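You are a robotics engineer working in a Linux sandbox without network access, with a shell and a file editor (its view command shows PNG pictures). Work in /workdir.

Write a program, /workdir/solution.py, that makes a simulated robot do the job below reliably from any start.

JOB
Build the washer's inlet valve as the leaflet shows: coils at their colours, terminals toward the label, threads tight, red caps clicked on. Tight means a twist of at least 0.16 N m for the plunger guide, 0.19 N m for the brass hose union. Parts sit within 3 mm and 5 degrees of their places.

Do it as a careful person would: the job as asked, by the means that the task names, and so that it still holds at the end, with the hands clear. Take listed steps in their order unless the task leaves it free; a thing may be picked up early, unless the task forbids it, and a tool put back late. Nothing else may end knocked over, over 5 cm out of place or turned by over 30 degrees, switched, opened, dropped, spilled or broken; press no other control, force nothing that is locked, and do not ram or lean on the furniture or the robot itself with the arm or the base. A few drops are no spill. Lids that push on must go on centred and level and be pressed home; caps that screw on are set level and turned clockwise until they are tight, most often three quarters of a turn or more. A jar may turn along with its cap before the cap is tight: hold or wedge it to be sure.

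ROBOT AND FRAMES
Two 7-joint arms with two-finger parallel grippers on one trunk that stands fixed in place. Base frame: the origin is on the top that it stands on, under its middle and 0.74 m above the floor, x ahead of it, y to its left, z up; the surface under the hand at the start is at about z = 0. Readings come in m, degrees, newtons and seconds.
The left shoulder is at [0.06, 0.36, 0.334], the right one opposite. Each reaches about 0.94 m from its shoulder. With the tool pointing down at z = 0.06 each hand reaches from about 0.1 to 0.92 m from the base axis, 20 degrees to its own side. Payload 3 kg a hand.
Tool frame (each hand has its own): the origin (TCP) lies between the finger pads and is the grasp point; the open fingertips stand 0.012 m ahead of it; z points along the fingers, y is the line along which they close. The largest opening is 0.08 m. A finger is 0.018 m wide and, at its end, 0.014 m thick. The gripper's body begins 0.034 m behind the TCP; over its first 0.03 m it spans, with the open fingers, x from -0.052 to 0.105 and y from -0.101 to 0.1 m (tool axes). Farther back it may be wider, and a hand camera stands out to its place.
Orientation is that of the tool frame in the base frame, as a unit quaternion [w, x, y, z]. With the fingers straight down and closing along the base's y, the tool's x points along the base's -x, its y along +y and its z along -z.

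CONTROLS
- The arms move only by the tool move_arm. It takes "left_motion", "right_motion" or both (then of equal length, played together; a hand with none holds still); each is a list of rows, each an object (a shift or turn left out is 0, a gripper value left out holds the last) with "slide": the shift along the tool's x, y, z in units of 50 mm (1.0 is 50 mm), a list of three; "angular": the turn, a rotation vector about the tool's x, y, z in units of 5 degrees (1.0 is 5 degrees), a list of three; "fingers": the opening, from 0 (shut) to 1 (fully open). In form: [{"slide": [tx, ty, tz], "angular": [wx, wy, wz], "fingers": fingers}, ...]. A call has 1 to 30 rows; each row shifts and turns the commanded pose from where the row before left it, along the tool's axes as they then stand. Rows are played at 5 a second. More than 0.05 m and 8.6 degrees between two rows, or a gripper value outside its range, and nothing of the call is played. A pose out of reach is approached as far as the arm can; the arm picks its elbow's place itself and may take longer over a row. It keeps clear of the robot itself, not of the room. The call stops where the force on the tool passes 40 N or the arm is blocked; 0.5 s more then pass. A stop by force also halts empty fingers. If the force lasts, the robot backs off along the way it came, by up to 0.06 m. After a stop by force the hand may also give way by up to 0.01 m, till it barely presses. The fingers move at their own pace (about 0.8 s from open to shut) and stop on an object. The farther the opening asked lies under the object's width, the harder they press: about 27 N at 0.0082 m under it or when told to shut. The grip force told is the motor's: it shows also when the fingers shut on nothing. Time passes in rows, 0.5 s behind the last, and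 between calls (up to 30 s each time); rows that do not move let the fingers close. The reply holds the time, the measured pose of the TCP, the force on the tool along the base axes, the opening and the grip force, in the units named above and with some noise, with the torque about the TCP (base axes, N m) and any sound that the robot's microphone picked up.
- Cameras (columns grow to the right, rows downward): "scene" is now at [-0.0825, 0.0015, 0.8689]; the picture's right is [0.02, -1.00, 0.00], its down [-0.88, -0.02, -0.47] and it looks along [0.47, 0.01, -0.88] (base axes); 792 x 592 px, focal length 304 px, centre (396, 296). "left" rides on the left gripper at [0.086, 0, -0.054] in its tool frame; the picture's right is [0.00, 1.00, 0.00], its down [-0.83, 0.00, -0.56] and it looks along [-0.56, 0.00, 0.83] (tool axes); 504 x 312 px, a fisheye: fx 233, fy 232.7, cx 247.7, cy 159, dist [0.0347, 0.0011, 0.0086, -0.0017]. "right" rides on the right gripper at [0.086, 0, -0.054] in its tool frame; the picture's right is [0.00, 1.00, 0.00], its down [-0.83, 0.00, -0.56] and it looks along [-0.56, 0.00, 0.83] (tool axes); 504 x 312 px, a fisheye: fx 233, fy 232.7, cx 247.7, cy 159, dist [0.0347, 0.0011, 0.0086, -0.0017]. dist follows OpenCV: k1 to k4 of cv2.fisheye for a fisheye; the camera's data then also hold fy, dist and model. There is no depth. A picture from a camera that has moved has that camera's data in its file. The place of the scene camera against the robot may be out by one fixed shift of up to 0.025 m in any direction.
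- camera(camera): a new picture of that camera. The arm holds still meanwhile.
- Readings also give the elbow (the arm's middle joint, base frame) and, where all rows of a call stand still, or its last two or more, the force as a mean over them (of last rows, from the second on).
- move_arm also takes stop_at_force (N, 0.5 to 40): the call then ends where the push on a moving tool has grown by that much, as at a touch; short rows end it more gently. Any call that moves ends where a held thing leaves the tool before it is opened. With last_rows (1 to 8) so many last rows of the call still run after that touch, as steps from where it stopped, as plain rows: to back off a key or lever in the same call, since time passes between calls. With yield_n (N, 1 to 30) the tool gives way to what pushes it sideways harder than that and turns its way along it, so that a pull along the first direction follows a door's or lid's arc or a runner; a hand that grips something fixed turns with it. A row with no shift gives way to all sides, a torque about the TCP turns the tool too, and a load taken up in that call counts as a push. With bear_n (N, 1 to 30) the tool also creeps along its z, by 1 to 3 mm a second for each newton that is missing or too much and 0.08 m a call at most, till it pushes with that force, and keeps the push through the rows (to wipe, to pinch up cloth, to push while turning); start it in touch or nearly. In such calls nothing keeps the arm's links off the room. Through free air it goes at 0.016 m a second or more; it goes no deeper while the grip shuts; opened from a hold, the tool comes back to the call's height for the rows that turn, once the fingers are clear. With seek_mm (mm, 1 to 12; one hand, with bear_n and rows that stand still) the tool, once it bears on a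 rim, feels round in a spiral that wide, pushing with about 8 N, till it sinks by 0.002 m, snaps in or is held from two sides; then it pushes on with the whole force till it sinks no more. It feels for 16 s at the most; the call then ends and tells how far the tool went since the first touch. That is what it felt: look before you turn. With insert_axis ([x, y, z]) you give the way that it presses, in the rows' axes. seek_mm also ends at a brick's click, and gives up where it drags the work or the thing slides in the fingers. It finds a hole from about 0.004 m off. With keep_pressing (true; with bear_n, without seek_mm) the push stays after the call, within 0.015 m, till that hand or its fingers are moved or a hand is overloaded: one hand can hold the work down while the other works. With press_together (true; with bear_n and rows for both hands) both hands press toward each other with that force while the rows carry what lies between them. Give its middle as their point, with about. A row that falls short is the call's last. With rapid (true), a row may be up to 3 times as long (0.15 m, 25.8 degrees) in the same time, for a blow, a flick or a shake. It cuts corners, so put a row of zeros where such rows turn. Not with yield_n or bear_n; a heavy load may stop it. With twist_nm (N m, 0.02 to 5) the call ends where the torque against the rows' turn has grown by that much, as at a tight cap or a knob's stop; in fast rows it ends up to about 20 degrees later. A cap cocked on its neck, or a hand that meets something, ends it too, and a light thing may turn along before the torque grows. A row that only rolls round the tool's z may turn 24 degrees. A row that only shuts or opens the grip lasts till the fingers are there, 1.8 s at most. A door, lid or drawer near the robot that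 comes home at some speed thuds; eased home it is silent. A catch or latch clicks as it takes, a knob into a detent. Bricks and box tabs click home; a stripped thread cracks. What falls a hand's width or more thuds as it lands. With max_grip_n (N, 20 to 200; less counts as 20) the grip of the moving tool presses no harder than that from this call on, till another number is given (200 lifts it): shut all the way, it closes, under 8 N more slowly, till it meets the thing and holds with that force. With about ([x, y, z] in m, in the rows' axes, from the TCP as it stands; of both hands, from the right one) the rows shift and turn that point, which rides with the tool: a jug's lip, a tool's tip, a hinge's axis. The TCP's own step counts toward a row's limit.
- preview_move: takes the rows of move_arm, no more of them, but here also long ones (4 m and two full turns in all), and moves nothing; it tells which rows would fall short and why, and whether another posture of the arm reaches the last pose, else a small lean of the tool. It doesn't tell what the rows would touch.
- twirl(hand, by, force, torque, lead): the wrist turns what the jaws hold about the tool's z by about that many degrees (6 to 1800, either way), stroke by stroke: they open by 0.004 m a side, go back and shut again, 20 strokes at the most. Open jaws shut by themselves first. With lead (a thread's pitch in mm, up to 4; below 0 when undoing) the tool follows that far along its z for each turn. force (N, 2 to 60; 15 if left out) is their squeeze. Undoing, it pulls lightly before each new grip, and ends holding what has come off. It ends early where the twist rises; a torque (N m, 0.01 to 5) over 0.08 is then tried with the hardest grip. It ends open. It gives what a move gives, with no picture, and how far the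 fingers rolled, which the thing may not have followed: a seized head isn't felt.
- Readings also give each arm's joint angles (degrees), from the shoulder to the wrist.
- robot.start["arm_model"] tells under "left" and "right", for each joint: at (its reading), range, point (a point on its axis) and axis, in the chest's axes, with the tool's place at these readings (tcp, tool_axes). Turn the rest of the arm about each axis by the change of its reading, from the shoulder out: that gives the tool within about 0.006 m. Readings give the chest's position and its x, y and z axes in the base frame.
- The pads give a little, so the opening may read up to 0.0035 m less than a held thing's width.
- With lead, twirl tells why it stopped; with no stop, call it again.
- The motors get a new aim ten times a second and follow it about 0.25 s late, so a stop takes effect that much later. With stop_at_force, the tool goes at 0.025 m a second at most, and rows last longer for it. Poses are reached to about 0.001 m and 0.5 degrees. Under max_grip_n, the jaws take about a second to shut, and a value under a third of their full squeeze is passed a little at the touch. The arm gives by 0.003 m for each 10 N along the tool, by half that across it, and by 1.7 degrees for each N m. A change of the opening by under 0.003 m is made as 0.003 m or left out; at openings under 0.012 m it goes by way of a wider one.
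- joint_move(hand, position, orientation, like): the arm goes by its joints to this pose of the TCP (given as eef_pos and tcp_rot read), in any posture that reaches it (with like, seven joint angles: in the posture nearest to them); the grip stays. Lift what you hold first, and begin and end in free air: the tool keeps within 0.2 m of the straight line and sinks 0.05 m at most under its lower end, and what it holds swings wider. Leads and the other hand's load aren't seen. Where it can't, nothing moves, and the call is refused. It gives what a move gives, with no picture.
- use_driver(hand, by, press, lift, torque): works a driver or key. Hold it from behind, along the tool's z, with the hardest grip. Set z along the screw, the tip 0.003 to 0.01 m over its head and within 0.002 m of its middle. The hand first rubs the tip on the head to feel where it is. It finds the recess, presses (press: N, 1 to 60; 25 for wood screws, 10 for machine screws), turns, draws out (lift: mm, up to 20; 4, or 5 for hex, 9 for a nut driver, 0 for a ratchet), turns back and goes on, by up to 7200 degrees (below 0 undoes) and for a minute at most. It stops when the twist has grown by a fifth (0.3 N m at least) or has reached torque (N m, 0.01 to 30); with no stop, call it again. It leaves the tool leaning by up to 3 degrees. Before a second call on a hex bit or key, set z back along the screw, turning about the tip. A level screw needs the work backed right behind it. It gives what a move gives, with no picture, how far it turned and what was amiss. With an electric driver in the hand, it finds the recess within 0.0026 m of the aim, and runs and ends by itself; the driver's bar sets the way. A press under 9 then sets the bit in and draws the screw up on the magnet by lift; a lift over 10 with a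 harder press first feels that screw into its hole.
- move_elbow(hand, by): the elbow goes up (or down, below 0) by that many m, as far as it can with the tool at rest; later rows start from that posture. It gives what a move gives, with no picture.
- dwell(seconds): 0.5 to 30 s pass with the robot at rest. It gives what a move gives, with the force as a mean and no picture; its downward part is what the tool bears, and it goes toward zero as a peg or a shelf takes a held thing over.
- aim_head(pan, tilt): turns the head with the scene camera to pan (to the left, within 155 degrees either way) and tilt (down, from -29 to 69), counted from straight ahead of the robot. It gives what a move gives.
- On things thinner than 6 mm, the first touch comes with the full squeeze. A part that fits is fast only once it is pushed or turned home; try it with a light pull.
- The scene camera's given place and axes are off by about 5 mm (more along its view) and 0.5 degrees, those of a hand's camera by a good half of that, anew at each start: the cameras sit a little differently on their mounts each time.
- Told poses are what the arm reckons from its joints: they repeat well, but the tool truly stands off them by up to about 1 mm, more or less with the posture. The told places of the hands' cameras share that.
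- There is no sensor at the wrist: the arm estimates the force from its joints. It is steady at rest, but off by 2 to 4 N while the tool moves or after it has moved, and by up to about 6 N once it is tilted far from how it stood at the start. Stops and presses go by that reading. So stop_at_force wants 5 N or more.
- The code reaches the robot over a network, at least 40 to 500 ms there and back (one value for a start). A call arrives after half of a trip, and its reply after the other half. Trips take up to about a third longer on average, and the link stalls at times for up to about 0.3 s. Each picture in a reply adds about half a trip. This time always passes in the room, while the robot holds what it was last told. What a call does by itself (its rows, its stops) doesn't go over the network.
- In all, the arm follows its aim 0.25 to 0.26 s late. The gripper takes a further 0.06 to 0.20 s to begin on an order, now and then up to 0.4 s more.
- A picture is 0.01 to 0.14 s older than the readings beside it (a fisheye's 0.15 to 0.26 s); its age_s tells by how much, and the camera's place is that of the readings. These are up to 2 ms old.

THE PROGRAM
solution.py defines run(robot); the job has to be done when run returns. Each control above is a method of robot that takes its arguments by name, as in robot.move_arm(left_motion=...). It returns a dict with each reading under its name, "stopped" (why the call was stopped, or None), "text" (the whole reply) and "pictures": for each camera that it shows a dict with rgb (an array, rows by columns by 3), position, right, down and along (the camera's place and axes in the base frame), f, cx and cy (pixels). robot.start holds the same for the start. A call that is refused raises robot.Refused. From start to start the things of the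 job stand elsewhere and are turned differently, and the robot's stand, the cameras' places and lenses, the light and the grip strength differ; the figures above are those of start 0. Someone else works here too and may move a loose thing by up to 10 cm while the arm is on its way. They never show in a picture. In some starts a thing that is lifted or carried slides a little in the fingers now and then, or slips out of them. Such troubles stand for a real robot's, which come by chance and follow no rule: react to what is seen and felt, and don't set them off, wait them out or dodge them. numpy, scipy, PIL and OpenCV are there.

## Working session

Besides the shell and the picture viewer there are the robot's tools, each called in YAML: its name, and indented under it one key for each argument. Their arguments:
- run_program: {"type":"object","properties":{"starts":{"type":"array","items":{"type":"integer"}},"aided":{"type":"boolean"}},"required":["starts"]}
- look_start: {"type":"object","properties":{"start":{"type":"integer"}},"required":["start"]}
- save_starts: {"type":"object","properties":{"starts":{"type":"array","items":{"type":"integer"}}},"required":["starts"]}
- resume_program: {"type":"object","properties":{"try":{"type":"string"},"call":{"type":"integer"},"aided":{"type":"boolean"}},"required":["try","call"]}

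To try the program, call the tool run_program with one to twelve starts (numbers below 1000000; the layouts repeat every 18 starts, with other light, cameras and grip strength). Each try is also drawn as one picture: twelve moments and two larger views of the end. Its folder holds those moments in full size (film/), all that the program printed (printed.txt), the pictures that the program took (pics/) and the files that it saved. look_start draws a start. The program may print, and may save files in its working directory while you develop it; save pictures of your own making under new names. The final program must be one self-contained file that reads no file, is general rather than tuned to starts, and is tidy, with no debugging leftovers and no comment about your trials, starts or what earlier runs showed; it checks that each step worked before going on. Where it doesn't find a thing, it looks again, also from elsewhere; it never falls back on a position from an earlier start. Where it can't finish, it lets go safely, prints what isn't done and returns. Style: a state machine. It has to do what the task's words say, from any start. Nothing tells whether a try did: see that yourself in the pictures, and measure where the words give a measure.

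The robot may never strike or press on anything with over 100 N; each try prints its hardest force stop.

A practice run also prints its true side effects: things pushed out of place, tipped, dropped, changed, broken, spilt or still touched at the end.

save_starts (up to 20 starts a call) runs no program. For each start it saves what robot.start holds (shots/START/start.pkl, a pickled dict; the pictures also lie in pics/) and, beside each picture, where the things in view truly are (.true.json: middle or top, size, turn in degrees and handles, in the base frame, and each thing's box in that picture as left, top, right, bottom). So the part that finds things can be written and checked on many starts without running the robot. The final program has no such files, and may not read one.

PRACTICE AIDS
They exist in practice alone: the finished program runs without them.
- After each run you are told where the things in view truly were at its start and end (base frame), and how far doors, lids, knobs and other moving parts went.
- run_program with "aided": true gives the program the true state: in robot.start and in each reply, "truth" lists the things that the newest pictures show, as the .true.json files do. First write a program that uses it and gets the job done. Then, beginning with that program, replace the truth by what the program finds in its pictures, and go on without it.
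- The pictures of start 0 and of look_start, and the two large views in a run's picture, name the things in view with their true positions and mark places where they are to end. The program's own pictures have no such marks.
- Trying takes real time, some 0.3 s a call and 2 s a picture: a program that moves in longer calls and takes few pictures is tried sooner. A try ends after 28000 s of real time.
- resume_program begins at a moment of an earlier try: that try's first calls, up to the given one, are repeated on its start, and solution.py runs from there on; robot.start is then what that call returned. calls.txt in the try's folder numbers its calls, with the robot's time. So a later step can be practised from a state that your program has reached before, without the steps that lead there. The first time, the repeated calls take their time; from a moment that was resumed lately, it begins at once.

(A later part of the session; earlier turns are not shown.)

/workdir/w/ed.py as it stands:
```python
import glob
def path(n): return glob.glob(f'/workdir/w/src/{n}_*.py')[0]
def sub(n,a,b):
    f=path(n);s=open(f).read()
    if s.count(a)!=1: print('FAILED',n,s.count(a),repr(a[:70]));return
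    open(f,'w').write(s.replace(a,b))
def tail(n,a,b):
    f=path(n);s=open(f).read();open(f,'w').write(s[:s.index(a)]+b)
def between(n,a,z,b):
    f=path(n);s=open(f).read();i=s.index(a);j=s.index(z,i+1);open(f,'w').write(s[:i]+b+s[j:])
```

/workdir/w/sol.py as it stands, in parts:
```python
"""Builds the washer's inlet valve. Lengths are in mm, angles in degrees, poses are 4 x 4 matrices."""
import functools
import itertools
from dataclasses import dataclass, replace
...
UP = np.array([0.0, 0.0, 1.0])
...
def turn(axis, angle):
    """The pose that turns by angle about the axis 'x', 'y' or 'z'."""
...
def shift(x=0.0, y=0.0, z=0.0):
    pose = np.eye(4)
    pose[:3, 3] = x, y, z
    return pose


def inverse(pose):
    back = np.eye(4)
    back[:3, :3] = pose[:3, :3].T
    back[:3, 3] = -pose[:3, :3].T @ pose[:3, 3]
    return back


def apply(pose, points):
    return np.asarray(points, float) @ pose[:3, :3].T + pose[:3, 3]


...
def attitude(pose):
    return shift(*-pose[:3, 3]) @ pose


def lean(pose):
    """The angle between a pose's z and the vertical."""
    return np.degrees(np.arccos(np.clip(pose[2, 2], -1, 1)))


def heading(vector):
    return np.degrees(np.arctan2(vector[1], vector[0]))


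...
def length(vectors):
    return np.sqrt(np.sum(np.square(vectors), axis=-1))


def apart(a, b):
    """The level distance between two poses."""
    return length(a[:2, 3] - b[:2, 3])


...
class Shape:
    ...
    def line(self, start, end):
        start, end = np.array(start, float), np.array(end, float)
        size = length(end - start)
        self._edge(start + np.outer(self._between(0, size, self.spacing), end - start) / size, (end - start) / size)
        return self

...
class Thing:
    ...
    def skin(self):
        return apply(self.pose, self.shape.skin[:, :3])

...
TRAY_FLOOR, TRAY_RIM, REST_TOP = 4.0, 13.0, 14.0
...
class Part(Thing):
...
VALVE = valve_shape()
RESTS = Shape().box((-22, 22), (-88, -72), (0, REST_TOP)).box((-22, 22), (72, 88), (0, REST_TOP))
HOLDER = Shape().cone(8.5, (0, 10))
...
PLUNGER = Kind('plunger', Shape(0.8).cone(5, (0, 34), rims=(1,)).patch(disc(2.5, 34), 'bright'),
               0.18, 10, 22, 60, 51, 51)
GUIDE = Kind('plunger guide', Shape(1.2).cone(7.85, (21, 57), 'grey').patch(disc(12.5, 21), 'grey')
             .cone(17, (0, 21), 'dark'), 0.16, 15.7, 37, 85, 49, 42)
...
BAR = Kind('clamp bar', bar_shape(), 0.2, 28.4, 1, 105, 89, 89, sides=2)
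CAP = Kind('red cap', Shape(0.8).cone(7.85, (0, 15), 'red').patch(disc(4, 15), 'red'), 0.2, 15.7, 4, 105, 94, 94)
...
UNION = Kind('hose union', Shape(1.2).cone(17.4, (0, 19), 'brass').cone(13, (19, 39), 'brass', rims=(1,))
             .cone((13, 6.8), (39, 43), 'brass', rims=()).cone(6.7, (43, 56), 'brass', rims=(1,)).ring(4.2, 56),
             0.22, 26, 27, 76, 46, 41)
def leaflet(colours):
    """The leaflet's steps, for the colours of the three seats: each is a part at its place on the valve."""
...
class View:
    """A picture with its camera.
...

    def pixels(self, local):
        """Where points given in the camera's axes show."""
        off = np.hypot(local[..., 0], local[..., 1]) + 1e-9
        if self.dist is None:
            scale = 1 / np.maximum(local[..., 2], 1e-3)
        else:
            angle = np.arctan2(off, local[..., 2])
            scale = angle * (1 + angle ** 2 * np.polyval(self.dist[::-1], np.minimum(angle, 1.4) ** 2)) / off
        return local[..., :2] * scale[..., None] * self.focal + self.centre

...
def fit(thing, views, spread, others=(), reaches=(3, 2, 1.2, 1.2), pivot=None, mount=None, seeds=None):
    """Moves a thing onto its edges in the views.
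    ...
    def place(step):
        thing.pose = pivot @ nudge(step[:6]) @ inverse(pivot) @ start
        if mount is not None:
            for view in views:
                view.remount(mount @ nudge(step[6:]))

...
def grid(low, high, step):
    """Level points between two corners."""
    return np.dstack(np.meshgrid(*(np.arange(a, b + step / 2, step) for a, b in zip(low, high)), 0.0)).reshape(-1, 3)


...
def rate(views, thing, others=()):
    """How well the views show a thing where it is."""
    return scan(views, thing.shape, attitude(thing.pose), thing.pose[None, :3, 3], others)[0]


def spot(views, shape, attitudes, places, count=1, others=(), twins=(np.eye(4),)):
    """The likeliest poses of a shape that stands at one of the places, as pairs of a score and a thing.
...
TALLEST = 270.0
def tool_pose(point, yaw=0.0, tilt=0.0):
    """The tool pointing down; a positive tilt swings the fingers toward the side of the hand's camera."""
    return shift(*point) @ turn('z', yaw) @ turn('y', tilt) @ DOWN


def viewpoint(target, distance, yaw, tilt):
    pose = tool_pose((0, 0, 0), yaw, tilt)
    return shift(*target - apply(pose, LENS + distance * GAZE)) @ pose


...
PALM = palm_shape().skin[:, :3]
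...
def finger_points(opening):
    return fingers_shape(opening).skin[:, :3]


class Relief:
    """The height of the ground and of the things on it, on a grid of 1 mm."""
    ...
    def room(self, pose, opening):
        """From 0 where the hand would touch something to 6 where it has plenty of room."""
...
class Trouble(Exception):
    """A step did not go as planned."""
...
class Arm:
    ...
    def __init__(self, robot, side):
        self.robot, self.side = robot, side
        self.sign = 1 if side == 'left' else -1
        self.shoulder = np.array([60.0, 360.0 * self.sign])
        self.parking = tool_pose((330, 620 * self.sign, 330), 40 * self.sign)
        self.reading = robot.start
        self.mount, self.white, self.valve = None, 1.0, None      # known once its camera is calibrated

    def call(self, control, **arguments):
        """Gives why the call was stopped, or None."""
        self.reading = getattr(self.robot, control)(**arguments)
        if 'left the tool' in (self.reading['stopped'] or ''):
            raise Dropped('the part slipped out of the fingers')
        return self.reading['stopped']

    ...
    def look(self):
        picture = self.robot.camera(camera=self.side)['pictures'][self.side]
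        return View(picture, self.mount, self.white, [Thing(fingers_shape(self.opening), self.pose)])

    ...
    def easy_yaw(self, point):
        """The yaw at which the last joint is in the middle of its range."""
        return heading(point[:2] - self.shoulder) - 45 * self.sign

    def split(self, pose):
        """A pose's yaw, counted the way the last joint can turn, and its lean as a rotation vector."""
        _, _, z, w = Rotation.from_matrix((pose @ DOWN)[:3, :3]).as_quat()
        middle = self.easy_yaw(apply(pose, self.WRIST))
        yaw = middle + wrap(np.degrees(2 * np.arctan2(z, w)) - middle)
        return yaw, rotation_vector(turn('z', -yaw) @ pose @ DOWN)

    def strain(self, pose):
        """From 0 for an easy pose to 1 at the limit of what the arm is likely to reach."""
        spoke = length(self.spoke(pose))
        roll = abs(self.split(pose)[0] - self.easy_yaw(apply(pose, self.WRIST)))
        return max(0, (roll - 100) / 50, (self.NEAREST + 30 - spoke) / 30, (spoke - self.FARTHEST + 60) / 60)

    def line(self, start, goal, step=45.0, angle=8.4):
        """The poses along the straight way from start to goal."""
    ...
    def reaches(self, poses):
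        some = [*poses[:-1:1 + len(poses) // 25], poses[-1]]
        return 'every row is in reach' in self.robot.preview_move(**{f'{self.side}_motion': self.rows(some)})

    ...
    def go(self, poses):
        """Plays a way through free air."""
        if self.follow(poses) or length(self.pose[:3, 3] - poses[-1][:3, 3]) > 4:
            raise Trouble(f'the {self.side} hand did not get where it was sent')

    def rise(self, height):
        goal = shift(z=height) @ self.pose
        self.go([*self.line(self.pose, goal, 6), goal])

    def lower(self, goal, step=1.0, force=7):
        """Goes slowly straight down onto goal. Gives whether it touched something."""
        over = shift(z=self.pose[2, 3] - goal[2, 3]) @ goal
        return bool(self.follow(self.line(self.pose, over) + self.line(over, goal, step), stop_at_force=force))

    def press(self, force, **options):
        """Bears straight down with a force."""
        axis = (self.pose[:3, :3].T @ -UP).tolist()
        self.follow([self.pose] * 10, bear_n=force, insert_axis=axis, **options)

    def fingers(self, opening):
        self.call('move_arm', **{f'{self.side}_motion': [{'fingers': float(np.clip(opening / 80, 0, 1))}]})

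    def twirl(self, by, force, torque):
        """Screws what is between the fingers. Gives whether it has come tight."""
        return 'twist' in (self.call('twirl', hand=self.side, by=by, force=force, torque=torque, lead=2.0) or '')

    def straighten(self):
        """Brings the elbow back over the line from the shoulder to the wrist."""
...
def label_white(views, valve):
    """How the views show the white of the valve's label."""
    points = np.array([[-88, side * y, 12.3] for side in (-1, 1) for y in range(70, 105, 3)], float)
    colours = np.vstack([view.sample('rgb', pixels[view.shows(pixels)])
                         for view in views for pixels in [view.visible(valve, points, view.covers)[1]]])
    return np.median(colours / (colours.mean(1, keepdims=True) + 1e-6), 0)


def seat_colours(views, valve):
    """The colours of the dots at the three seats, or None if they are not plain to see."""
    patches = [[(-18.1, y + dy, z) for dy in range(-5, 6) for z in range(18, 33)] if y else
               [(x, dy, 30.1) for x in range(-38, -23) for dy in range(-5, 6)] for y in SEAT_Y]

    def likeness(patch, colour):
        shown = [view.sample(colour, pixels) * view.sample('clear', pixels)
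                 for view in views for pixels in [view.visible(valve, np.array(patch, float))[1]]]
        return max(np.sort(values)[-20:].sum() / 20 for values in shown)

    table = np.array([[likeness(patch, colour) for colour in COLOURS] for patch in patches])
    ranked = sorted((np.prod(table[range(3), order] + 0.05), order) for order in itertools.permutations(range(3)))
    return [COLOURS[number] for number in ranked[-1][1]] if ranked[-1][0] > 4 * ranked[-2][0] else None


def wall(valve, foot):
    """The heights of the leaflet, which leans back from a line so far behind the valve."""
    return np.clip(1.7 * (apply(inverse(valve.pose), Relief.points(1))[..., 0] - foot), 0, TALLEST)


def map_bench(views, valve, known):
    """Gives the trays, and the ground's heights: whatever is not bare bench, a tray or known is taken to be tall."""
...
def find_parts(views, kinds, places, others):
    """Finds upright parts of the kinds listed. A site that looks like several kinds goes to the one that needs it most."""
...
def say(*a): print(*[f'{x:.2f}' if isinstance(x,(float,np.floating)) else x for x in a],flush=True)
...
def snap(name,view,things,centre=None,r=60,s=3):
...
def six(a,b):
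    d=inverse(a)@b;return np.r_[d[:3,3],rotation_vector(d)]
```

View /workdir/w/a.png

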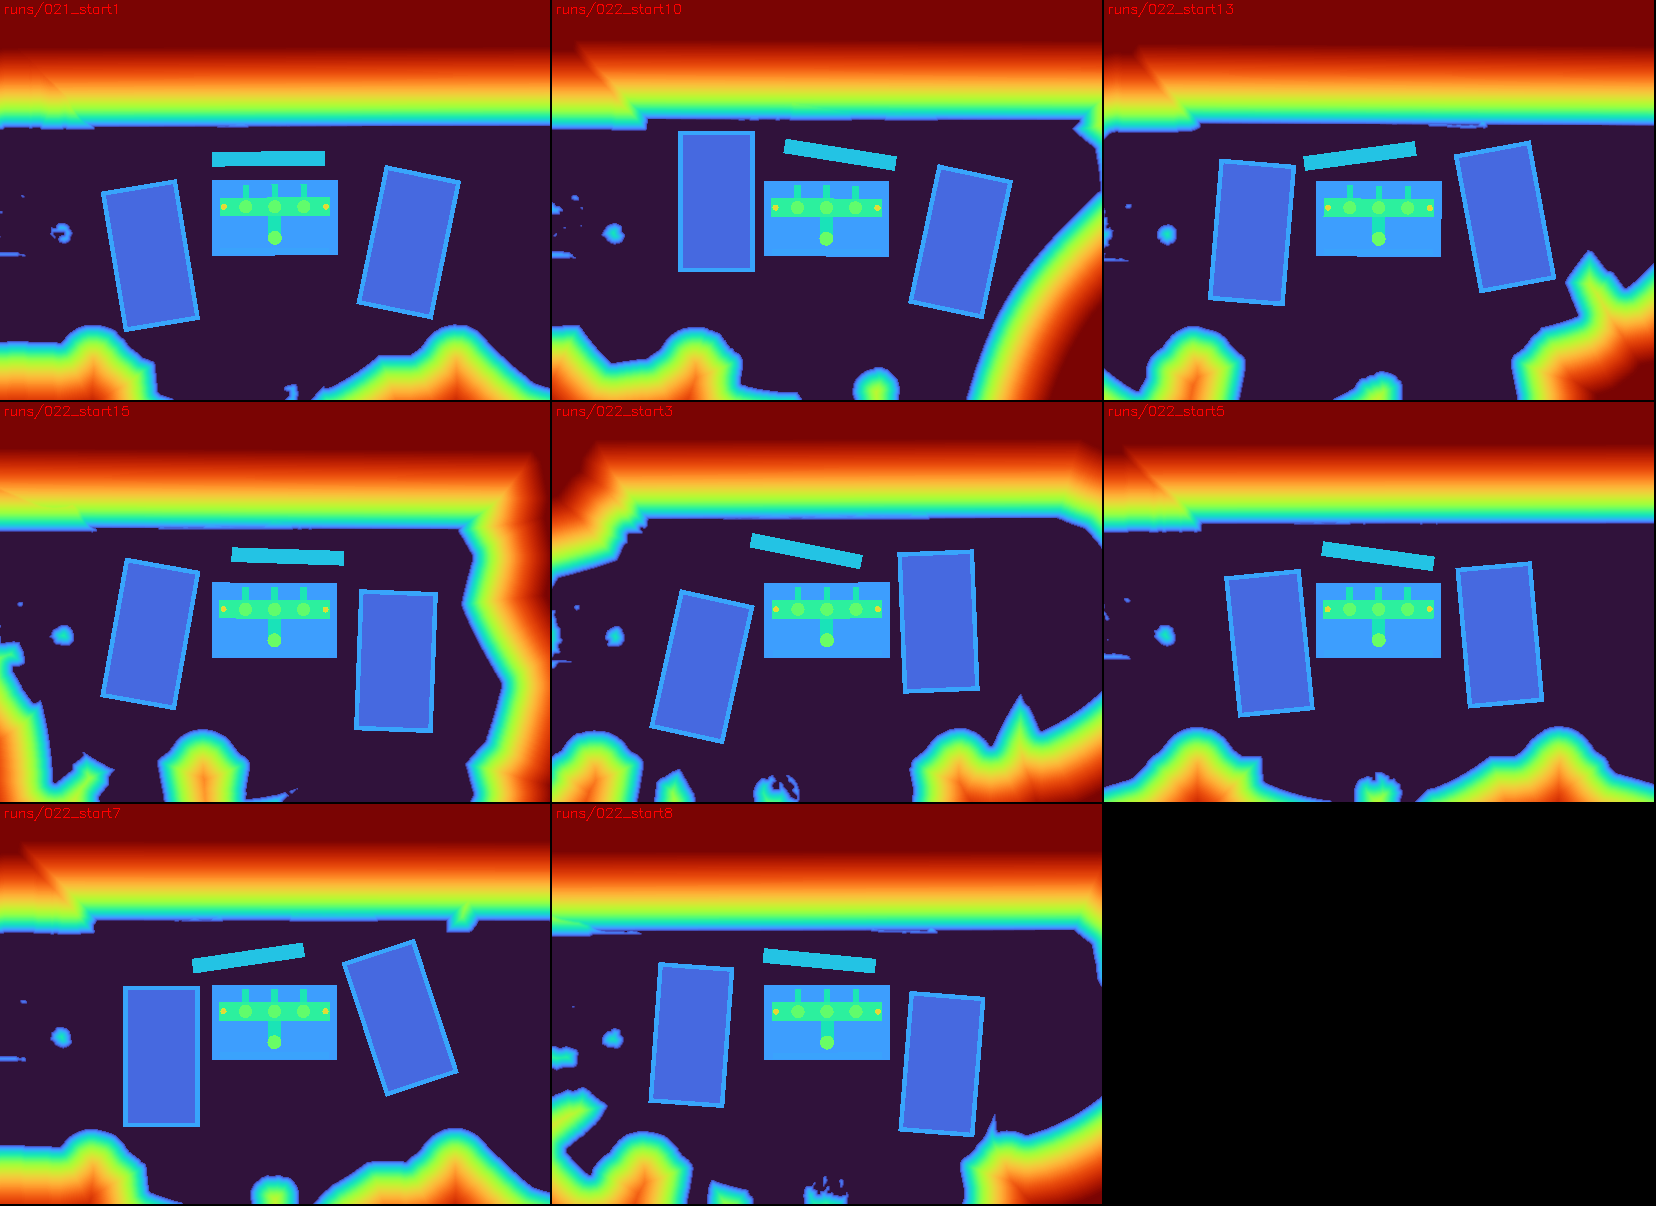

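```bash
cd /workdir; cat > w/src/h_bench.py <<'E'


# ---------------------------------------------------------------- the workplace

ROOM_COSTS = (np.inf, 200, 80, 40, 20, 8, 0)


def grip_pose(kind, yaw, tilt=0.0):
    """The tool's pose in the frame of an upright part, with the middle of the pads on its axis."""
    height = kind.tips + 12 * np.cos(np.radians(tilt)) + 9 * abs(np.sin(np.radians(tilt)))
    pose = tool_pose((0, 0, height), yaw, tilt)
    return shift(*-3.5 * pose[:2, 2]) @ pose


@dataclass
class Plan:
    """A way to take a part to a target. grip is the tool's pose in the part's frame, aside its offset before it shuts."""
    cost: float
    arm: Arm
    part: Part
    grip: np.ndarray
    aside: float
    target: np.ndarray = None

    @property
    def opening(self):
        return self.part.kind.width + 10 + 2 * abs(self.aside)

    @property
    def take(self):
        return self.part.pose @ self.grip @ shift(y=self.aside)


class Bench:
    """What the robot knows of its workplace, and the moves that depend on it. One arm works while the other is parked."""

    def __init__(self, robot):
        self.arms = [Arm(robot, 'right'), Arm(robot, 'left')]
        self.arm, self.valve, self.ground = None, None, TALLEST
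        self.trays, self.stands, self.loose, self.fitted = [], [], [], []
        self.views = []

    def others(self, but=None):
        """The things that may hide another."""
        return [thing for thing in (self.valve, *self.fitted, *self.loose) if thing and thing is not but]

    def relief(self, but=None, more=()):
        return Relief(self.ground, [*self.others(but), *self.trays, *self.stands, *more])

    def travel(self, arm, goal, load=np.zeros((0, 3))):
        """Takes a hand, and the points of its load, over everything to goal."""
        route = arm.route(goal, self.relief(), np.vstack([PALM, finger_points(round(arm.opening)), load]))
        if not arm.reaches(route):
            arm.barred.append(goal)
            raise Trouble(f'the {arm.side} hand does not reach there')
        arm.go(route)

    def park(self, arm):
        if length(arm.pose[:3, 3] - arm.parking[:3, 3]) > 20:
            self.travel(arm, arm.parking)
        arm.straighten()

    def able(self):
        """The arms that can work on the valve."""
        return [arm for arm in self.arms if arm.strain(tool_pose(self.valve.pose[:3, 3], arm.easy_yaw(self.valve.pose[:, 3]))) < 0.9]

    def use(self, arm):
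        if arm is not self.arm:
            for other in self.arms:
                if other is not arm:
                    self.park(other)
            self.arm = arm
        if arm.mount is None:
            self.calibrate(arm)

    def calibrate(self, arm):
        """Looks at the valve from five sides, and fits both its pose and the mount of the hand's camera."""
        views, seeds, guess = [], [], self.valve.pose
        arm.fingers(80)
        for offset, roll in (((0, 0, 200), -130), ((10, 45, 160), -65), ((20, -45, 160), 0), ((40, 0, 160), 65), ((-10, 0, 150), 130)):
            point = apply(guess, offset)
            self.travel(arm, tool_pose(point, arm.easy_yaw(point) + roll * arm.sign * -1))
            view, reach = arm.look(), 16 if seeds else 45
            yaws = heading(guess[:, 0]) + np.array([-3, 0, 3] if seeds else [-8, -4, 0, 4, 8])
            score, seed = find_valve(view, guess[:2, 3] - reach, guess[:2, 3] + reach, 1.5, yaws)
            say('   valve view', score, seed.pose[:2, 3])  #DBG
            if score > 0.2:
                guess = seed.pose
                fit(seed, [view], [3, 3, 3, 0.5, 0.5, 2], reaches=(5, 4, 3, 2, 1.5))
                views.append(view)
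                seeds.append(seed)
        if len(views) < 4:
            raise Trouble(f'the {arm.side} hand does not see the valve')
        valve = Thing(VALVE, guess)
        arm.mount = fit(valve, views, [5, 5, 0, 0, 0, 2], self.fitted, (20, 3, 2, 1.2, 1.2), mount=np.eye(4), seeds=seeds)
        arm.valve, arm.white = valve.pose, label_white(views, valve)
        for view in views:
            view.rebalance(arm.white)
        if not self.views:
            self.valve = valve
        self.views += views
        say('calibrated', arm.side, valve.pose[:2, 3], heading(valve.pose[:, 0]), six(np.eye(4), arm.mount))  #DBG

    def look_at(self, target, distance, yaw=0.0, tilt=0.0):
        """A picture of a point, taken as nearly as may be at that yaw and tilt."""
        relief, options = self.relief(), []
        for turned, tilted, more in itertools.product(range(-180, 180, 15), (0, 15, 30), (0, 40, 80)):
            pose = viewpoint(target, distance + more, yaw + turned, tilted)
            if relief.room(shift(z=-12) @ pose, 80) == 6:
                options += [(abs(turned) + 2 * abs(tilted - tilt) + more + 150 * arm.strain(pose) + 250 * (arm is not self.arm), arm, pose)
                            for arm in self.able() if arm.strain(pose) < 0.8]
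        for _, arm, pose in sorted(options, key=lambda option: option[0])[:8]:
            self.use(arm)
            if arm.opening < 70:
                arm.fingers(80)
            with contextlib.suppress(Trouble):
                self.travel(arm, pose)
                return [arm.look()]
        return []

    def resting_places(self, kind, near, relief):
        """Poses on the bare bench where a part has room to stand, those near a point first."""
        places = apply(self.valve.pose, grid((-270, -400), (150, 400), 12))
        poses = []
        for yaw in range(0, 180, 15) if kind is BAR else (0,):
            turned = attitude(self.valve.pose) @ turn('z', yaw)
            outline = places[:, None] + apply(turned, kind.shape.skin[::3, :3])
            poses += [shift(*place) @ turned for place in places[relief.height(outline, 14).max(1) < 0.5]]
        return sorted(poses, key=lambda pose: length(pose[:2, 3] - near[:2]))

    def plan(self, part, targets, relief=None):
        """The easiest way to take a part to one of the targets, of which the first are the best; None if there is none."""
        kind, here = part.kind, self.relief(but=part)
        there, rooms = relief or here, {}

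        def effort(arm, pose, relief, opening):
            strain = arm.strain(pose)
            key = (*np.round(pose, 2).flat, opening)
            if strain < 1 and key not in rooms:
                rooms[key] = relief.room(pose, opening)
            return 60 * strain ** 2 + ROOM_COSTS[rooms[key]] if strain < 1 else np.inf

        plans = []
        yaws = 90 + np.arange(0, 360, 360 / kind.sides if kind.sides else 15)
        asides = (0, 7, -7, 14, -14, 20, -20) if kind is BAR else (0,)
        for arm, yaw, tilt, aside in itertools.product(self.able(), yaws, (0, 12, 22, 32), asides):
            cost = tilt * (8 if kind.sides else 2.5) + 2 * abs(aside) + 25 * (arm is not self.arm)
            plans.append(Plan(cost, arm, part, grip_pose(kind, yaw, tilt), aside))
            plans[-1].cost += effort(arm, plans[-1].take, here, plans[-1].opening)
            plans[-1].cost += 0.05 * abs(arm.split(plans[-1].take)[0] - arm.split(arm.pose)[0])
        best = Plan(np.inf, None, part, None, 0)
        for plan in sorted(plans, key=lambda plan: plan.cost):
            for rank, target in enumerate(targets):
                cost = plan.cost + 0.3 * length(target[:3, 3] - targets[0][:3, 3])
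                if cost >= best.cost:
                    continue
                cost += effort(plan.arm, target @ plan.grip, there, kind.width + 6)
                cost += 0.05 * abs(plan.arm.split(target @ plan.grip)[0] - plan.arm.split(plan.take)[0])
                if cost < best.cost:
                    best = replace(plan, cost=cost, target=target)
        return best if best.arm else None
E
cat > w/src/i_job.py <<'E'


# ---------------------------------------------------------------- the job

class State(Enum):
    FIND_VALVE = auto()
    SURVEY = auto()
    CHOOSE = auto()
    SEARCH = auto()
    LOCATE = auto()
    GRASP = auto()
    INSERT = auto()
    SET_DOWN = auto()
    CHECK = auto()
    SCREW = auto()
    RECOVER = auto()
    FINISH = auto()
    DONE = auto()


class Job:
    """Each state is a method of the same name that gives the next state. A Trouble leads to RECOVER."""
    TROUBLES = 8      # so many are borne in one step

    def __init__(self, robot):
        self.robot, self.bench = robot, Bench(robot)
        self.steps = None                       # the parts still to be fitted, at their places on the valve
        self.plan, self.hold = None, None       # hold is the part's pose in the tool's frame
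        self.inserting, self.tight = False, False
        self.near_view, self.valve = None, None
        self.troubles, self.searches = 0, 0

    def run(self):
        state = State.FIND_VALVE
        while state is not State.DONE:
            try:
                state = getattr(self, state.name.lower())()
            except (Trouble, self.robot.Refused) as trouble:
                print(f'{state.name}: {trouble}')
                self.troubles += 1
                if isinstance(trouble, Dropped):
                    self.hold = None
                state = State.DONE if state is State.FINISH else State.RECOVER if self.troubles < self.TROUBLES else State.FINISH
        if self.steps is None:
            print('Not done: nothing has been fitted.')
        elif self.steps:
            print('Not done:', ', '.join(step.kind.name for step in self.steps))
        else:
            print('The inlet valve is built.')

    @property
    def arm(self):
        return self.bench.arm

    def find_valve(self):
        """Looks with the head, with the arms put elsewhere each time, till the valve shows plainly."""
        bench, found = self.bench, []
        lookouts = [(), *((arm, arm.parking) for arm in bench.arms[::-1]),
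                    *((arm, tool_pose((420, 50 * arm.sign, 380), -40 * arm.sign)) for arm in bench.arms)]
        bench.arm, bench.valve, bench.ground = None, None, TALLEST
        for lookout in lookouts:
            if lookout:
                for arm in bench.arms:
                    if arm is not lookout[0]:
                        bench.park(arm)
                bench.travel(*lookout)
            view = View(self.robot.camera(camera='scene')['pictures']['scene'])
            found.append(find_valve(view, (220, -750), (560, 750), 3, (-8, 0, 8)))
            say('scene', found[-1][0], found[-1][1].pose[:2, 3])  #DBG
            if found[-1][0] > 0.3:
                break
        bench.valve = max(found, key=lambda pair: pair[0])[1]
        bench.ground = np.maximum(wall(bench.valve, 150), 115)
        if not bench.able():
            raise Trouble('no valve is seen within reach')
        bench.use(min(bench.able(), key=lambda arm: length(bench.valve.pose[:2, 3] - arm.shoulder)))
        return State.SURVEY

    def survey(self):
        """Finds the bar, the trays, the free bench, the parts on the trays and the colours of the seats."""
        bench, valve = self.bench, self.bench.valve
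        views, yaw = list(bench.views), heading(valve.pose[:, 0])
        for side in (1, -1):
            views += bench.look_at(apply(valve.pose, (-40, 270 * side, 0)), 300, yaw + 20 * self.troubles)
            if side > 0:
                views += bench.look_at(apply(valve.pose, (-20, 0, 30)), 200, yaw + 20 * self.troubles, 15)
        colours = seat_colours(views, valve)
        bars = spot(views, BAR.shape, [turn('z', yaw + turned) for turned in range(-30, 31, 4)],
                    apply(valve.pose, grid((60, -90), (170, 90), 2.5)) + REST_TOP * UP, 1, [valve])
        if not colours or not bars or bars[0][0] < BAR.least:
            raise Trouble('the bar or the coloured dots are not seen')
        bench.loose = [Part(BAR.shape, bars[0][1].pose, BAR)]
        bench.stands = [Thing(RESTS, shift(z=-REST_TOP) @ bars[0][1].pose)]
        bench.trays, _ = map_bench(views, valve, bench.loose + bench.stands)
        if len(bench.trays) < 2:
            raise Trouble('the trays are not seen')
        bench.ground = wall(valve, 150) + 70
        close = [view for tray in bench.trays for view in self.look_over(tray)]
        bench.trays, bench.ground = map_bench(views + close, valve, bench.loose + bench.stands)
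        self.steps = leaflet(colours)
        places = np.vstack([apply(tray.pose, grid(*(tray.shape.boxes[0][:2].T * 0.9), 1.5)) for tray in bench.trays])
        bench.loose += find_parts(close, self.missing(), places + TRAY_FLOOR * UP, [valve])
        bench.stands += [Thing(HOLDER, part.pose) for part in bench.loose if part.kind is PLUNGER]
        say('survey', colours, [kind.name for kind in self.missing()], self.arm.reading['time'])  #DBG
        self.troubles = 0
        return State.CHOOSE

    def look_over(self, tray):
        ends = sorted((apply(tray.pose, (along, 0, 10)) for along in (-85, 0, 85)), key=lambda point: point[0])
        return [view for point in ends for view in self.bench.look_at(point, 190)]

    def missing(self):
        kinds = [step.kind for step in self.steps]
        for part in self.bench.loose:
            kinds.remove(part.kind)
        return kinds

    def seat(self, step, height, valve=None):
        """The pose of a step's part with its foot at that height."""
        return (self.bench.valve.pose if valve is None else valve) @ shift(z=height - step.kind.home) @ step.pose

    def choose(self):
        """Plans the next step. First of all the bar is moved, if the coils would bar the hand from it."""
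        bench = self.bench
        if not self.steps:
            return State.FINISH
        step, bars = self.steps[0], [part for part in bench.loose if part.kind is BAR]
        parts = [part for part in bench.loose if part.kind is step.kind]
        if not parts or (self.missing() and not self.searches):
            return State.SEARCH
        if bars and bars[0].pose[2, 3] > REST_TOP / 2:
            built = bench.relief(bars[0], [Thing(step.shape, self.seat(step, step.kind.home)) for step in self.steps])
            places = bench.resting_places(BAR, apply(bench.valve.pose, (-150, 0, 0)), built)
            self.plan, self.inserting = bench.plan(bars[0], places, built), False
        else:
            kind = step.kind
            twins = kind.twins if kind is BAR else [np.eye(4)] if kind.sides else [turn('z', yaw) for yaw in range(0, 360, 15)]
            plans = [bench.plan(part, [self.seat(step, kind.rest) @ twin for twin in twins]) for part in parts]
            self.plan, self.inserting = min(filter(None, plans), key=lambda plan: plan.cost, default=None), True
        if not self.plan:
            raise Trouble(f'there is no way to take the {step.kind.name}')
        p = self.plan; say(f'== {p.part.kind.name} t{self.arm.reading["time"]:.0f}', p.arm.side, f'cost {p.cost:.0f} at', p.part.pose[:3, 3], f'yaw {p.arm.split(p.take)[0]:.0f}>{p.arm.split(p.target @ p.grip)[0]:.0f} tilt {180 - lean(p.take):.0f} aside {p.aside} to', p.target[:3, 3], 'q3', p.arm.reading[p.arm.side + '_joint angles'][2])  #DBG
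        return State.LOCATE

    def search(self):
        """Looks for the missing parts on the trays."""
        bench = self.bench
        self.searches += 1
        for tray in bench.trays:
            places = apply(tray.pose, grid(*(tray.shape.boxes[0][:2].T * 0.9), 1.5)) + TRAY_FLOOR * UP
            places = places[Relief(0, bench.loose).height(places, 4) == 0]
            if self.missing():
                bench.loose += find_parts(self.look_over(tray), self.missing(), places, bench.others())
        if self.steps[0].kind in self.missing() and not any(part.kind is self.steps[0].kind for part in bench.loose):
            raise Trouble(f'no {self.steps[0].kind.name} is found')
        return State.CHOOSE

    def locate(self):
        """Looks at the part and its neighbours from just above it."""
        bench, plan = self.bench, self.plan
        part, kind = plan.part, plan.part.kind
        bench.use(plan.arm)
        bench.travel(self.arm, shift(z=max(45, part.skin[:, 2].max() + 32 - plan.take[2, 3])) @ plan.take)
        self.arm.fingers(80 if kind.sides else 50)
        view = self.near_view = self.arm.look()
        places = part.pose[:3, 3] + grid((-6, -6), (6, 6), 1)
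        found = spot([view], kind.shape, [attitude(part.pose)] * (1 + bool(kind.sides)), places, 1, bench.others(part))
        say('   locate', [(round(float(s), 2), six(part.pose, t.pose)) for s, t in found], ' '.join(f'{o.kind.name[-4:]}:{rate([view], o, bench.others(o)):.2f}' for o in bench.loose if o is not part and apart(o.pose, part.pose) < 110))  #DBG
        if not found or found[0][0] < kind.least:
            snap('lost', view, [part], part.middle, 150, 2)  #DBG
            bench.loose.remove(part)
            self.searches = 0
            raise Trouble(f'the {kind.name} is no longer where it was')
        part.pose = found[0][1].pose
        return State.GRASP

    def grasp(self):
        bench, plan, arm = self.bench, self.plan, self.arm
        part, kind = plan.part, plan.part.kind
        arm.fingers(plan.opening)
        arm.go(arm.line(arm.pose, shift(z=part.skin[:, 2].max() + 20 - plan.take[2, 3]) @ plan.take, 10))
        if arm.lower(plan.take, 2.5, 8):
            raise Trouble('the fingers met something on their way down')
        view = arm.look()
        before = part.pose  #DBG
        fit(part, [self.near_view, view], [1, 1, 0.7, 0, 0, 2 * bool(kind.sides)], bench.others(part), (2, 1.5, 1.2))
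        snap('grasp', view, [part], part.middle)  #DBG
        hold = inverse(arm.pose) @ part.pose
        say('   grasp', rate([view], part, bench.others(part)), 'refit', six(before, part.pose), 'off', six(inverse(plan.grip), hold))  #DBG
        hold[:3, :3], hold[1, 3] = inverse(plan.grip)[:3, :3], 0
        arm.fingers(kind.width - kind.squeeze)
        bench.loose.remove(part)
        self.hold = hold
        say('   width', arm.opening)  #DBG
        if abs(arm.opening - kind.width + 1) > 3:
            raise Trouble(f'the fingers have not shut on the {kind.name} as they should')
        arm.rise(24)
        return State.INSERT if self.inserting else State.SET_DOWN

    def carry(self, target):
        self.bench.travel(self.arm, target @ inverse(self.hold), apply(self.hold, self.plan.part.shape.skin[:, :3]))

    def look_in_hand(self):
        """Takes a picture, and learns from it how the part sits in the fingers."""
        view, part, tool = self.arm.look(), self.plan.part, self.arm.pose
        part.pose = tool @ self.hold
        across = np.cross(tool[:3, 1], UP)
        pivot = shift(*tool[:3, 3]) @ turn('z', heading(across))
        fit(part, [view], [0.5, 0.3, 0.5, 0, 1.5, 0.3 * bool(part.kind.sides)], reaches=(3, 2, 1.2, 1.2), pivot=pivot)
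        say('   in hand', rate([view], part), six(pivot, part.pose @ inverse(tool @ self.hold) @ pivot), six(tool @ self.hold, part.pose)[:3])  #DBG
        if rate([view], part) < 0.5 * part.kind.least:
            snap('gone', view, [part], part.middle)  #DBG
            raise Trouble(f'the {part.kind.name} is not seen in the fingers')
        self.hold = inverse(tool) @ part.pose
        return view

    def refit_valve(self, view, others):
        """The valve's pose as the working arm reckons it here."""
        valve = Thing(VALVE, self.arm.valve)
        fit(valve, [view], [0.5, 0.5, 0.3, 0, 0, 0.15], [*self.bench.fitted, *others], (2, 1.5, 1.2))
        say('   valve', six(self.arm.valve, valve.pose))  #DBG
        return valve.pose

    def insert(self):
        """Lowers the part onto its place, and feels for the way in where it catches."""
        arm, plan, step = self.arm, self.plan, self.steps[0]
        kind = step.kind
        self.carry(shift(z=kind.entry + 12 - kind.rest) @ plan.target)
        view = self.look_in_hand()
        self.valve = self.refit_valve(view, [plan.part])
        snap('hover', view, [plan.part, Thing(VALVE, self.valve), *self.bench.fitted], None, s=2)  #DBG
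        goal = self.valve @ inverse(self.bench.valve.pose) @ plan.target @ inverse(self.hold)

        def over():
            return arm.pose[2, 3] - goal[2, 3]

        for height in (7, 3):
            arm.lower(shift(z=kind.entry + height - kind.rest) @ goal)
        say('   aim', six(goal, arm.pose))  #DBG
        arm.lower(shift(z=-2) @ goal)
        say('   touch', over(), (arm.pose - goal)[:2, 3], arm.reading[arm.side + '_wrist_force'], arm.reading['stopped'], arm.heard)  #DBG
        for attempt in range(3):
            if over() < 1.5:
                break
            if kind is CAP:
                arm.press(17)
            if over() > 1.5:
                arm.press(9, seek_mm=3)
            say('   seek', over(), (arm.pose - goal)[:2, 3], arm.reading['stopped'], arm.heard, {k: v for k, v in arm.reading.items() if 'seek' in k or 'felt' in k or 'touch' in k})  #DBG
            if over() > 1.5:
                arm.lower(shift(z=-2 - over()) @ arm.pose)
                say('   touch', over(), (arm.pose - goal)[:2, 3], arm.reading[arm.side + '_wrist_force'])  #DBG
        if over() > 1.5:
            raise Trouble(f'the {kind.name} does not go in')
        self.let_go()
        self.tight = False
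        return State.CHECK

    def let_go(self):
        self.arm.fingers(self.plan.part.kind.width + 6)
        self.hold = None
        self.arm.rise(self.plan.part.shape.skin[:, 2].max() - self.plan.part.kind.tips + 25)

    def set_down(self):
        arm, plan = self.arm, self.plan
        self.carry(shift(z=14) @ plan.target)
        self.look_in_hand()
        goal = plan.target @ inverse(self.hold)
        arm.lower(shift(z=3) @ goal, 2)
        arm.lower(shift(z=-2) @ goal, 0.5, 5)
        say('   down', (arm.pose - goal)[:3, 3], arm.reading[arm.side + '_wrist_force'], arm.reading['stopped'])  #DBG
        plan.part.pose = shift(*(arm.pose - goal)[:2, 3]) @ plan.target
        self.let_go()
        self.bench.loose.append(plan.part)
        return State.CHOOSE

    def check(self):
        """Looks whether the part stands at its place."""
        bench, step = self.bench, self.steps[0]
        kind = step.kind
        self.arm.fingers(60)
        view = self.arm.look()
        part = Part(kind.shape, self.seat(step, kind.home if self.tight else kind.rest, self.valve), kind)
        before = part.pose  #DBG
        others = [thing for thing in bench.others()]
        fit(part, [view], [0.5, 0.5, 1.5, 0, 0, 0], others)
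        say('   check', rate([view], part, others), six(before, part.pose)[:3])  #DBG
        snap('check', view, [part, *others[:1 + len(bench.fitted)]], part.middle, 90, 2)  #DBG
        if kind.home < kind.rest and not self.tight:
            return State.SCREW
        bench.fitted.append(Part(kind.shape, self.seat(step, kind.home), kind))
        self.steps.pop(0)
        self.troubles = self.searches = 0
        return State.CHOOSE

    def screw(self):
        """Takes the part from straight above and turns it till it is tight. By the inlet the hand has 80 degrees of room."""
        bench, arm, step = self.bench, self.arm, self.steps[0]
        kind, seat = step.kind, self.seat(step, step.kind.rest, self.valve)
        yaw = 40 if kind is UNION else arm.easy_yaw(seat[:, 3]) - heading(seat[:, 0])
        grip = seat @ grip_pose(kind, yaw)
        arm.fingers(kind.width + 10)
        bench.travel(arm, shift(z=kind.shape.skin[:, 2].max() - kind.tips + 15) @ grip)
        if arm.lower(shift(z=6) @ grip, 2.5, 8) or arm.lower(grip):
            raise Trouble('the fingers met something on their way down')
        rolled = 0
        for _ in range(25 if kind is UNION else 4):
            stopped = arm.twirl(80, 30, 0.3) if kind is UNION else arm.twirl(1800, 60, 0.25)
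            rolled += arm.reading['fingers rolled']
            if kind is UNION or stopped:
                arm.go(arm.line(arm.pose, shift(z=arm.pose[2, 3] - grip[2, 3]) @ grip) + [shift(z=arm.pose[2, 3] - grip[2, 3]) @ grip])
            say('   twirl', rolled, stopped, arm.pose[2, 3] - grip[2, 3]) if stopped or kind is GUIDE else None  #DBG
            if stopped and arm.twirl(40, 60, 0.3 if kind is UNION else 0.25):
                break
        else:
            raise Trouble(f'the {kind.name} does not come tight')
        say('   tight', arm.reading['fingers rolled'], arm.pose[2, 3] - grip[2, 3])  #DBG
        self.let_go()
        self.tight = True
        return State.CHECK

    def recover(self):
        if self.steps is None:
            return State.SURVEY if self.bench.views else State.FIND_VALVE
        if self.hold is not None:
            return State.FINISH
        self.arm.rise(40)
        return State.CHOOSE

    def finish(self):
        """Lets go, and parks the hands."""
        if self.hold is not None:
            self.let_go()
        for arm in self.bench.arms:
            self.bench.park(arm)
        return State.DONE


def run(robot):
    Job(robot).run()
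E
cd w; python3 - <<'E'
from ed import *
sub('a','import functools\n','import contextlib\nimport functools\n')
sub('d','''    def pixels(self, local):''','''    def rebalance(self, white):
        self.white, self._maps = white, {}

    def pixels(self, local):''')
sub('f','''      # known once its camera is calibrated
''','''      # known once its camera is calibrated
        self.barred, self.heard = [], ''                          # poses that it did not reach, sounds since its last grip
''')
sub('f','''        if 'left the tool' in''','''        self.heard += str(self.reading.get('heard') or '')
        if 'left the tool' in''')
sub('f','''        spoke = length(self.spoke(pose))
        roll''','''        if any(apart(pose, other) < 12 and np.abs(pose - other)[:3, :3].max() < 0.15 for other in self.barred):
            return np.inf
        spoke = length(self.spoke(pose))
        roll''')
sub('f','''    def fingers(self, opening):
''','''    def fingers(self, opening):
        self.heard = ''
''')
sub('g','''    ranked = sorted(''','''    say('   dots', (table * 100).round().tolist())  #DBG
    ranked = sorted(''')
E
cat > build.sh <<'E'
cd /workdir
if [ "$1" = final ]; then cat $(ls w/src/*.py | grep -v z_dbg) | grep -v '#DBG' > solution.py; exit; fi
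cat w/src/*.py > w/sol.py
if [ "$1" = dev ]; then cp w/sol.py solution.py; elif [ -n "$1" ]; then cat w/sol.py $1 > solution.py; fi
E
bash build.sh dev; cd ..; python3 -c "import solution"; python3 -m pyflakes solution.py 2>&1 | head
```

```text
python3.13: No module named pyflakes
```

run_program:
  starts: [1]

```text
start 1: the program ran to its end; ended at 272 s after 133 calls; force stops 0; side effects: none; picture: runs/025_start1/film.png
truly, at the start (base frame, m): rubber diaphragm middle [0.168, 0.264, 0.011], turned 99.0 degrees; steel plunger middle [0.199, 0.202, 0.021], turned 99.0 degrees; blue coil middle [0.271, -0.294, 0.017], turned -94.0 degrees; rubber diaphragm middle [0.213, 0.271, 0.011], turned 99.0 degrees; steel plunger middle [0.248, 0.21, 0.021], turned 99.0 degrees; yellow coil middle [0.345, -0.308, 0.017], turned -108.0 degrees; rubber diaphragm middle [0.259, 0.278, 0.011], turned 99.0 degrees; steel plunger middle [0.297, 0.218, 0.021], turned 99.0 degrees; green coil middle [0.196, -0.278, 0.017], turned -98.0 degrees; clamp bar middle [0.461, 0.012, 0.017], turned -90.0 degrees; flow limiter middle [0.311, 0.287, 0.017], turned 99.0 degrees; mesh strainer middle [0.366, 0.229, 0.015], turned 99.0 degrees; plunger guide middle [0.206, -0.213, 0.033], turned 78.0 degrees; plunger guide middle [0.271, -0.226, 0.033], turned 78.0 degrees; plunger guide middle [0.335, -0.24, 0.033], turned 78.0 degrees; push cap middle [0.402, -0.254, 0.012], turned 78.0 degrees
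truly, at the end (base frame, m): rubber diaphragm middle [0.168, 0.263, 0.011], turned 99.0 degrees; steel plunger middle [0.198, 0.202, 0.021], turned 99.0 degrees; blue coil middle [0.271, -0.294, 0.017], turned -94.0 degrees; rubber diaphragm middle [0.213, 0.271, 0.011], turned 99.0 degrees; steel plunger middle [0.248, 0.21, 0.021], turned 99.0 degrees; yellow coil middle [0.345, -0.308, 0.017], turned -108.0 degrees; rubber diaphragm middle [0.364, 0.058, 0.053], turned 100.0 degrees; steel plunger middle [0.297, 0.218, 0.021], turned 99.0 degrees; green coil middle [0.196, -0.278, 0.017], turned -98.0 degrees; clamp bar middle [0.179, -0.003, 0.003], turned -60.0 degrees; flow limiter middle [0.311, 0.287, 0.017], turned 99.0 degrees; mesh strainer middle [0.366, 0.229, 0.015], turned 99.0 degrees; plunger guide middle [0.206, -0.213, 0.033], turned 78.0 degrees; plunger guide middle [0.271, -0.226, 0.033], turned 78.0 degrees; plunger guide middle [0.335, -0.24, 0.033], turned 78.0 degrees; push cap middle [0.402, -0.254, 0.012], turned 78.0 degrees
0.6, 1.1] stopped in row 11 (left hand): the force on the tool changed by as much as was asked; the commanded pose now lies on the row's line, as far along as the tool got
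== diaphragm t168 left cost 65 at [258.6 277.4   4. ] yaw -30>-30 tilt 22 aside 0 to [364.3  57.2  46. ] q3 36.70
   locate [(0.81, array([ 0.1, -0.1,  0. ,  0. ,  0. ,  0. ]))] ragm:0.87 ragm:0.81 nger:0.32 nger:0.45 nger:0.45 iter:0.51 nion:0.00
   grasp 0.66 refit [ 0.1 -0.1  0.3  0.   0.   0. ] off [ 0.1 -0.7 -0.2 -0.1 -0.2 -0.2]
   width 12.60
   in hand 0.37 [ 0.  -0.1  0.2  0.   0.6  0. ] [-0.2 -0.   0.2]
   valve [ 0.7 -0.6  0.5  0.   0.   0. ]
   aim [ 2.4  0.1 -7.1  0.1  0.   0.1]
   touch -1.49 [-0.5  0. ] [1.6, 1.6, 3.1] None 
   check 0.76 [-0.4 -0.5  0. ]
== diaphragm t201 right cost 28 at [213.4 270.    4. ] yaw 30>30 tilt 0 aside 0 to [364.2  -0.8  46. ] q3 -16.80
   valve view 0.47 [364.2  -0.8]
   valve view 0.56 [366.2  -1.8]
   valve view 0.40 [366.7  -1.3]
   valve view 0.38 [368.7   0.7]
   valve view 0.42 [366.2   2.7]
calibrated right [366.6   0.5] -0.06 [ 1.3  0.4  2.4 -0.1  0.   0.3]
LOCATE: the right hand does not reach there
== diaphragm t241 right cost 4 at [213.4 270.    4. ] yaw 210>150 tilt 0 aside 0 to [364.2  -0.8  46. ] q3 89.30
LOCATE: the right hand does not reach there
== diaphragm t245 right cost 4 at [213.4 270.    4. ] yaw 165>150 tilt 0 aside 0 to [364.2  -0.8  46. ] q3 98.90
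LOCATE: the right hand does not reach there
== diaphragm t248 right cost 4 at [213.4 270.    4. ] yaw 195>150 tilt 0 aside 0 to [364.2  -0.8  46. ] q3 106.60
LOCATE: the right hand does not reach there
== diaphragm t251 right cost 4 at [213.4 270.    4. ] yaw 150>150 tilt 0 aside 0 to [364.2  -0.8  46. ] q3 112.00
LOCATE: the right hand does not reach there
== diaphragm t254 right cost 4 at [168.2 262.7   4. ] yaw 165>150 tilt 0 aside 0 to [364.2  -0.8  46. ] q3 116.60
LOCATE: the right hand does not reach there
== diaphragm t258 right cost 4 at [168.2 262.7   4. ] yaw 150>150 tilt 0 aside 0 to [364.2  -0.8  46. ] q3 120.00
LOCATE: the right hand does not reach there
== diaphragm t261 right cost 4 at [168.2 262.7   4. ] yaw 195>150 tilt 0 aside 0 to [364.2  -0.8  46. ] q3 122.80
LOCATE: the right hand does not reach there
FINISH: the right hand did not get where it was sent
Not done: diaphragm, diaphragm, plunger, plunger, plunger, plunger guide, plunger guide, plunger guide, blue coil, yellow coil, green coil, clamp bar, red cap, red cap, flow limiter, strainer, hose union
```

```bash
cd /workdir; head -42 runs/025_start1/printed.txt | cut -c1-260; grep -n "joint_move" runs/025_start1/calls.txt | head; tail -5 runs/025_start1/calls.txt | cut -c1-400
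```

```text
scene 0.47 [349.  15.]
   valve view 0.48 [367.   -4.5]
   valve view 0.43 [364.5  -7. ]
   valve view 0.38 [360.5  -3.5]
   valve view 0.30 [361.   3.]
   valve view 0.34 [366.    3.5]
calibrated left [364.2  -0.8] -0.05 [ 3.5 -1.5  1.8 -0.1  0.2  0. ]
   dots [[31.0, 0.0, 0.0], [0.0, 100.0, 0.0], [0.0, 0.0, 61.0]]
   diaphragm 0.91@213,270 0.88@168,263 0.88@259,277 0.19@200,203 0.14@246,210
   plunger 0.75@198,201 0.62@248,209 0.58@297,217 0.26@213,270 0.19@169,261
   plunger guide 0.42@334,-241 0.40@270,-227 0.37@206,-214 0.13@164,-285 0.11@170,263
   blue coil 0.65@277,-296 0.11@288,-296 0.08@371,304
   yellow coil 0.61@351,-311 0.14@373,304 0.12@339,-307
   green coil 0.67@202,-280 0.13@177,-271 0.12@175,-286
   red cap 0.57@401,-255 0.46@396,-315 0.11@316,286 0.10@408,-320
   flow limiter 0.73@311,286 0.04@298,279 0.03@351,-310
   strainer 0.50@214,270 0.50@167,263 0.50@257,278
   hose union 0.42@363,295 0.13@353,293 0.10@345,-312
survey ['blue', 'yellow', 'green'] ['strainer'] 99.80
   strainer 0.48@366,228 0.07@306,309 0.05@201,191
== clamp bar t137 left cost 111 at [460.   10.9  14. ] yaw -90>-60 tilt 0 aside -7 to [178.2  -4.7   0. ] q3 117.30
   locate [(0.91, array([ 0.1, -1.3,  0. ,  0. ,  0. , -0.1]))] 
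   grasp 0.89 refit [-0.2  0.3  0.3  0.   0.   0. ] off [ 6.7  0.4  0.7 -0.1 -0.2  0.1]
   width 27.40
   in hand 0.67 [ 0.  -0.2 -0.4  0.  -0.2 -0. ] [-0.2 -0.1 -0.4]
   down [ 0.6 -0.7 -0.2] [0.9, -0.6, 1.1] stopped in row 11 (left hand): the force on the tool changed by as much as was asked; the commanded pose now lies on the row's line, as far along as the tool got
== diaphragm t168 left cost 65 at [258.6 277.4   4. ] yaw -30>-30 tilt 22 aside 0 to [364.3  57.2  46. ] q3 36.70
   locate [(0.81, array([ 0.1, -0.1,  0. ,  0. ,  0. ,  0. ]))] ragm:0.87 ragm:0.81 nger:0.32 nger:0.45 nger:0.45 iter:0.51 nion:0.00
   grasp 0.66 refit [ 0.1 -0.1  0.3  0.   0.   0. ] off [ 0.1 -0.7 -0.2 -0.1 -0.2 -0.2]
   width 12.60
   in hand 0.37 [ 0.  -0.1  0.2  0.   0.6  0. ] [-0.2 -0.   0.2]
   valve [ 0.7 -0.6  0.5  0.   0.   0. ]
   aim [ 2.4  0.1 -7.1  0.1  0.   0.1]
   touch -1.49 [-0.5  0. ] [1.6, 1.6, 3.1] None 
   check 0.76 [-0.4 -0.5  0. ]
== diaphragm t201 right cost 28 at [213.4 270.    4. ] yaw 30>30 tilt 0 aside 0 to [364.2  -0.8  46. ] q3 -16.80
   valve view 0.47 [364.2  -0.8]
   valve view 0.56 [366.2  -1.8]
   valve view 0.40 [366.7  -1.3]
   valve view 0.38 [368.7   0.7]
   valve view 0.42 [366.2   2.7]
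calibrated right [366.6   0.5] -0.06 [ 1.3  0.4  2.4 -0.1  0.   0.3]
99:99 210.0 s joint_move
129 260.9 s move_arm
130 261.9 s preview_move
131 262.2 s preview_move
132 268.9 s move_arm
133 271.6 s move_arm
```

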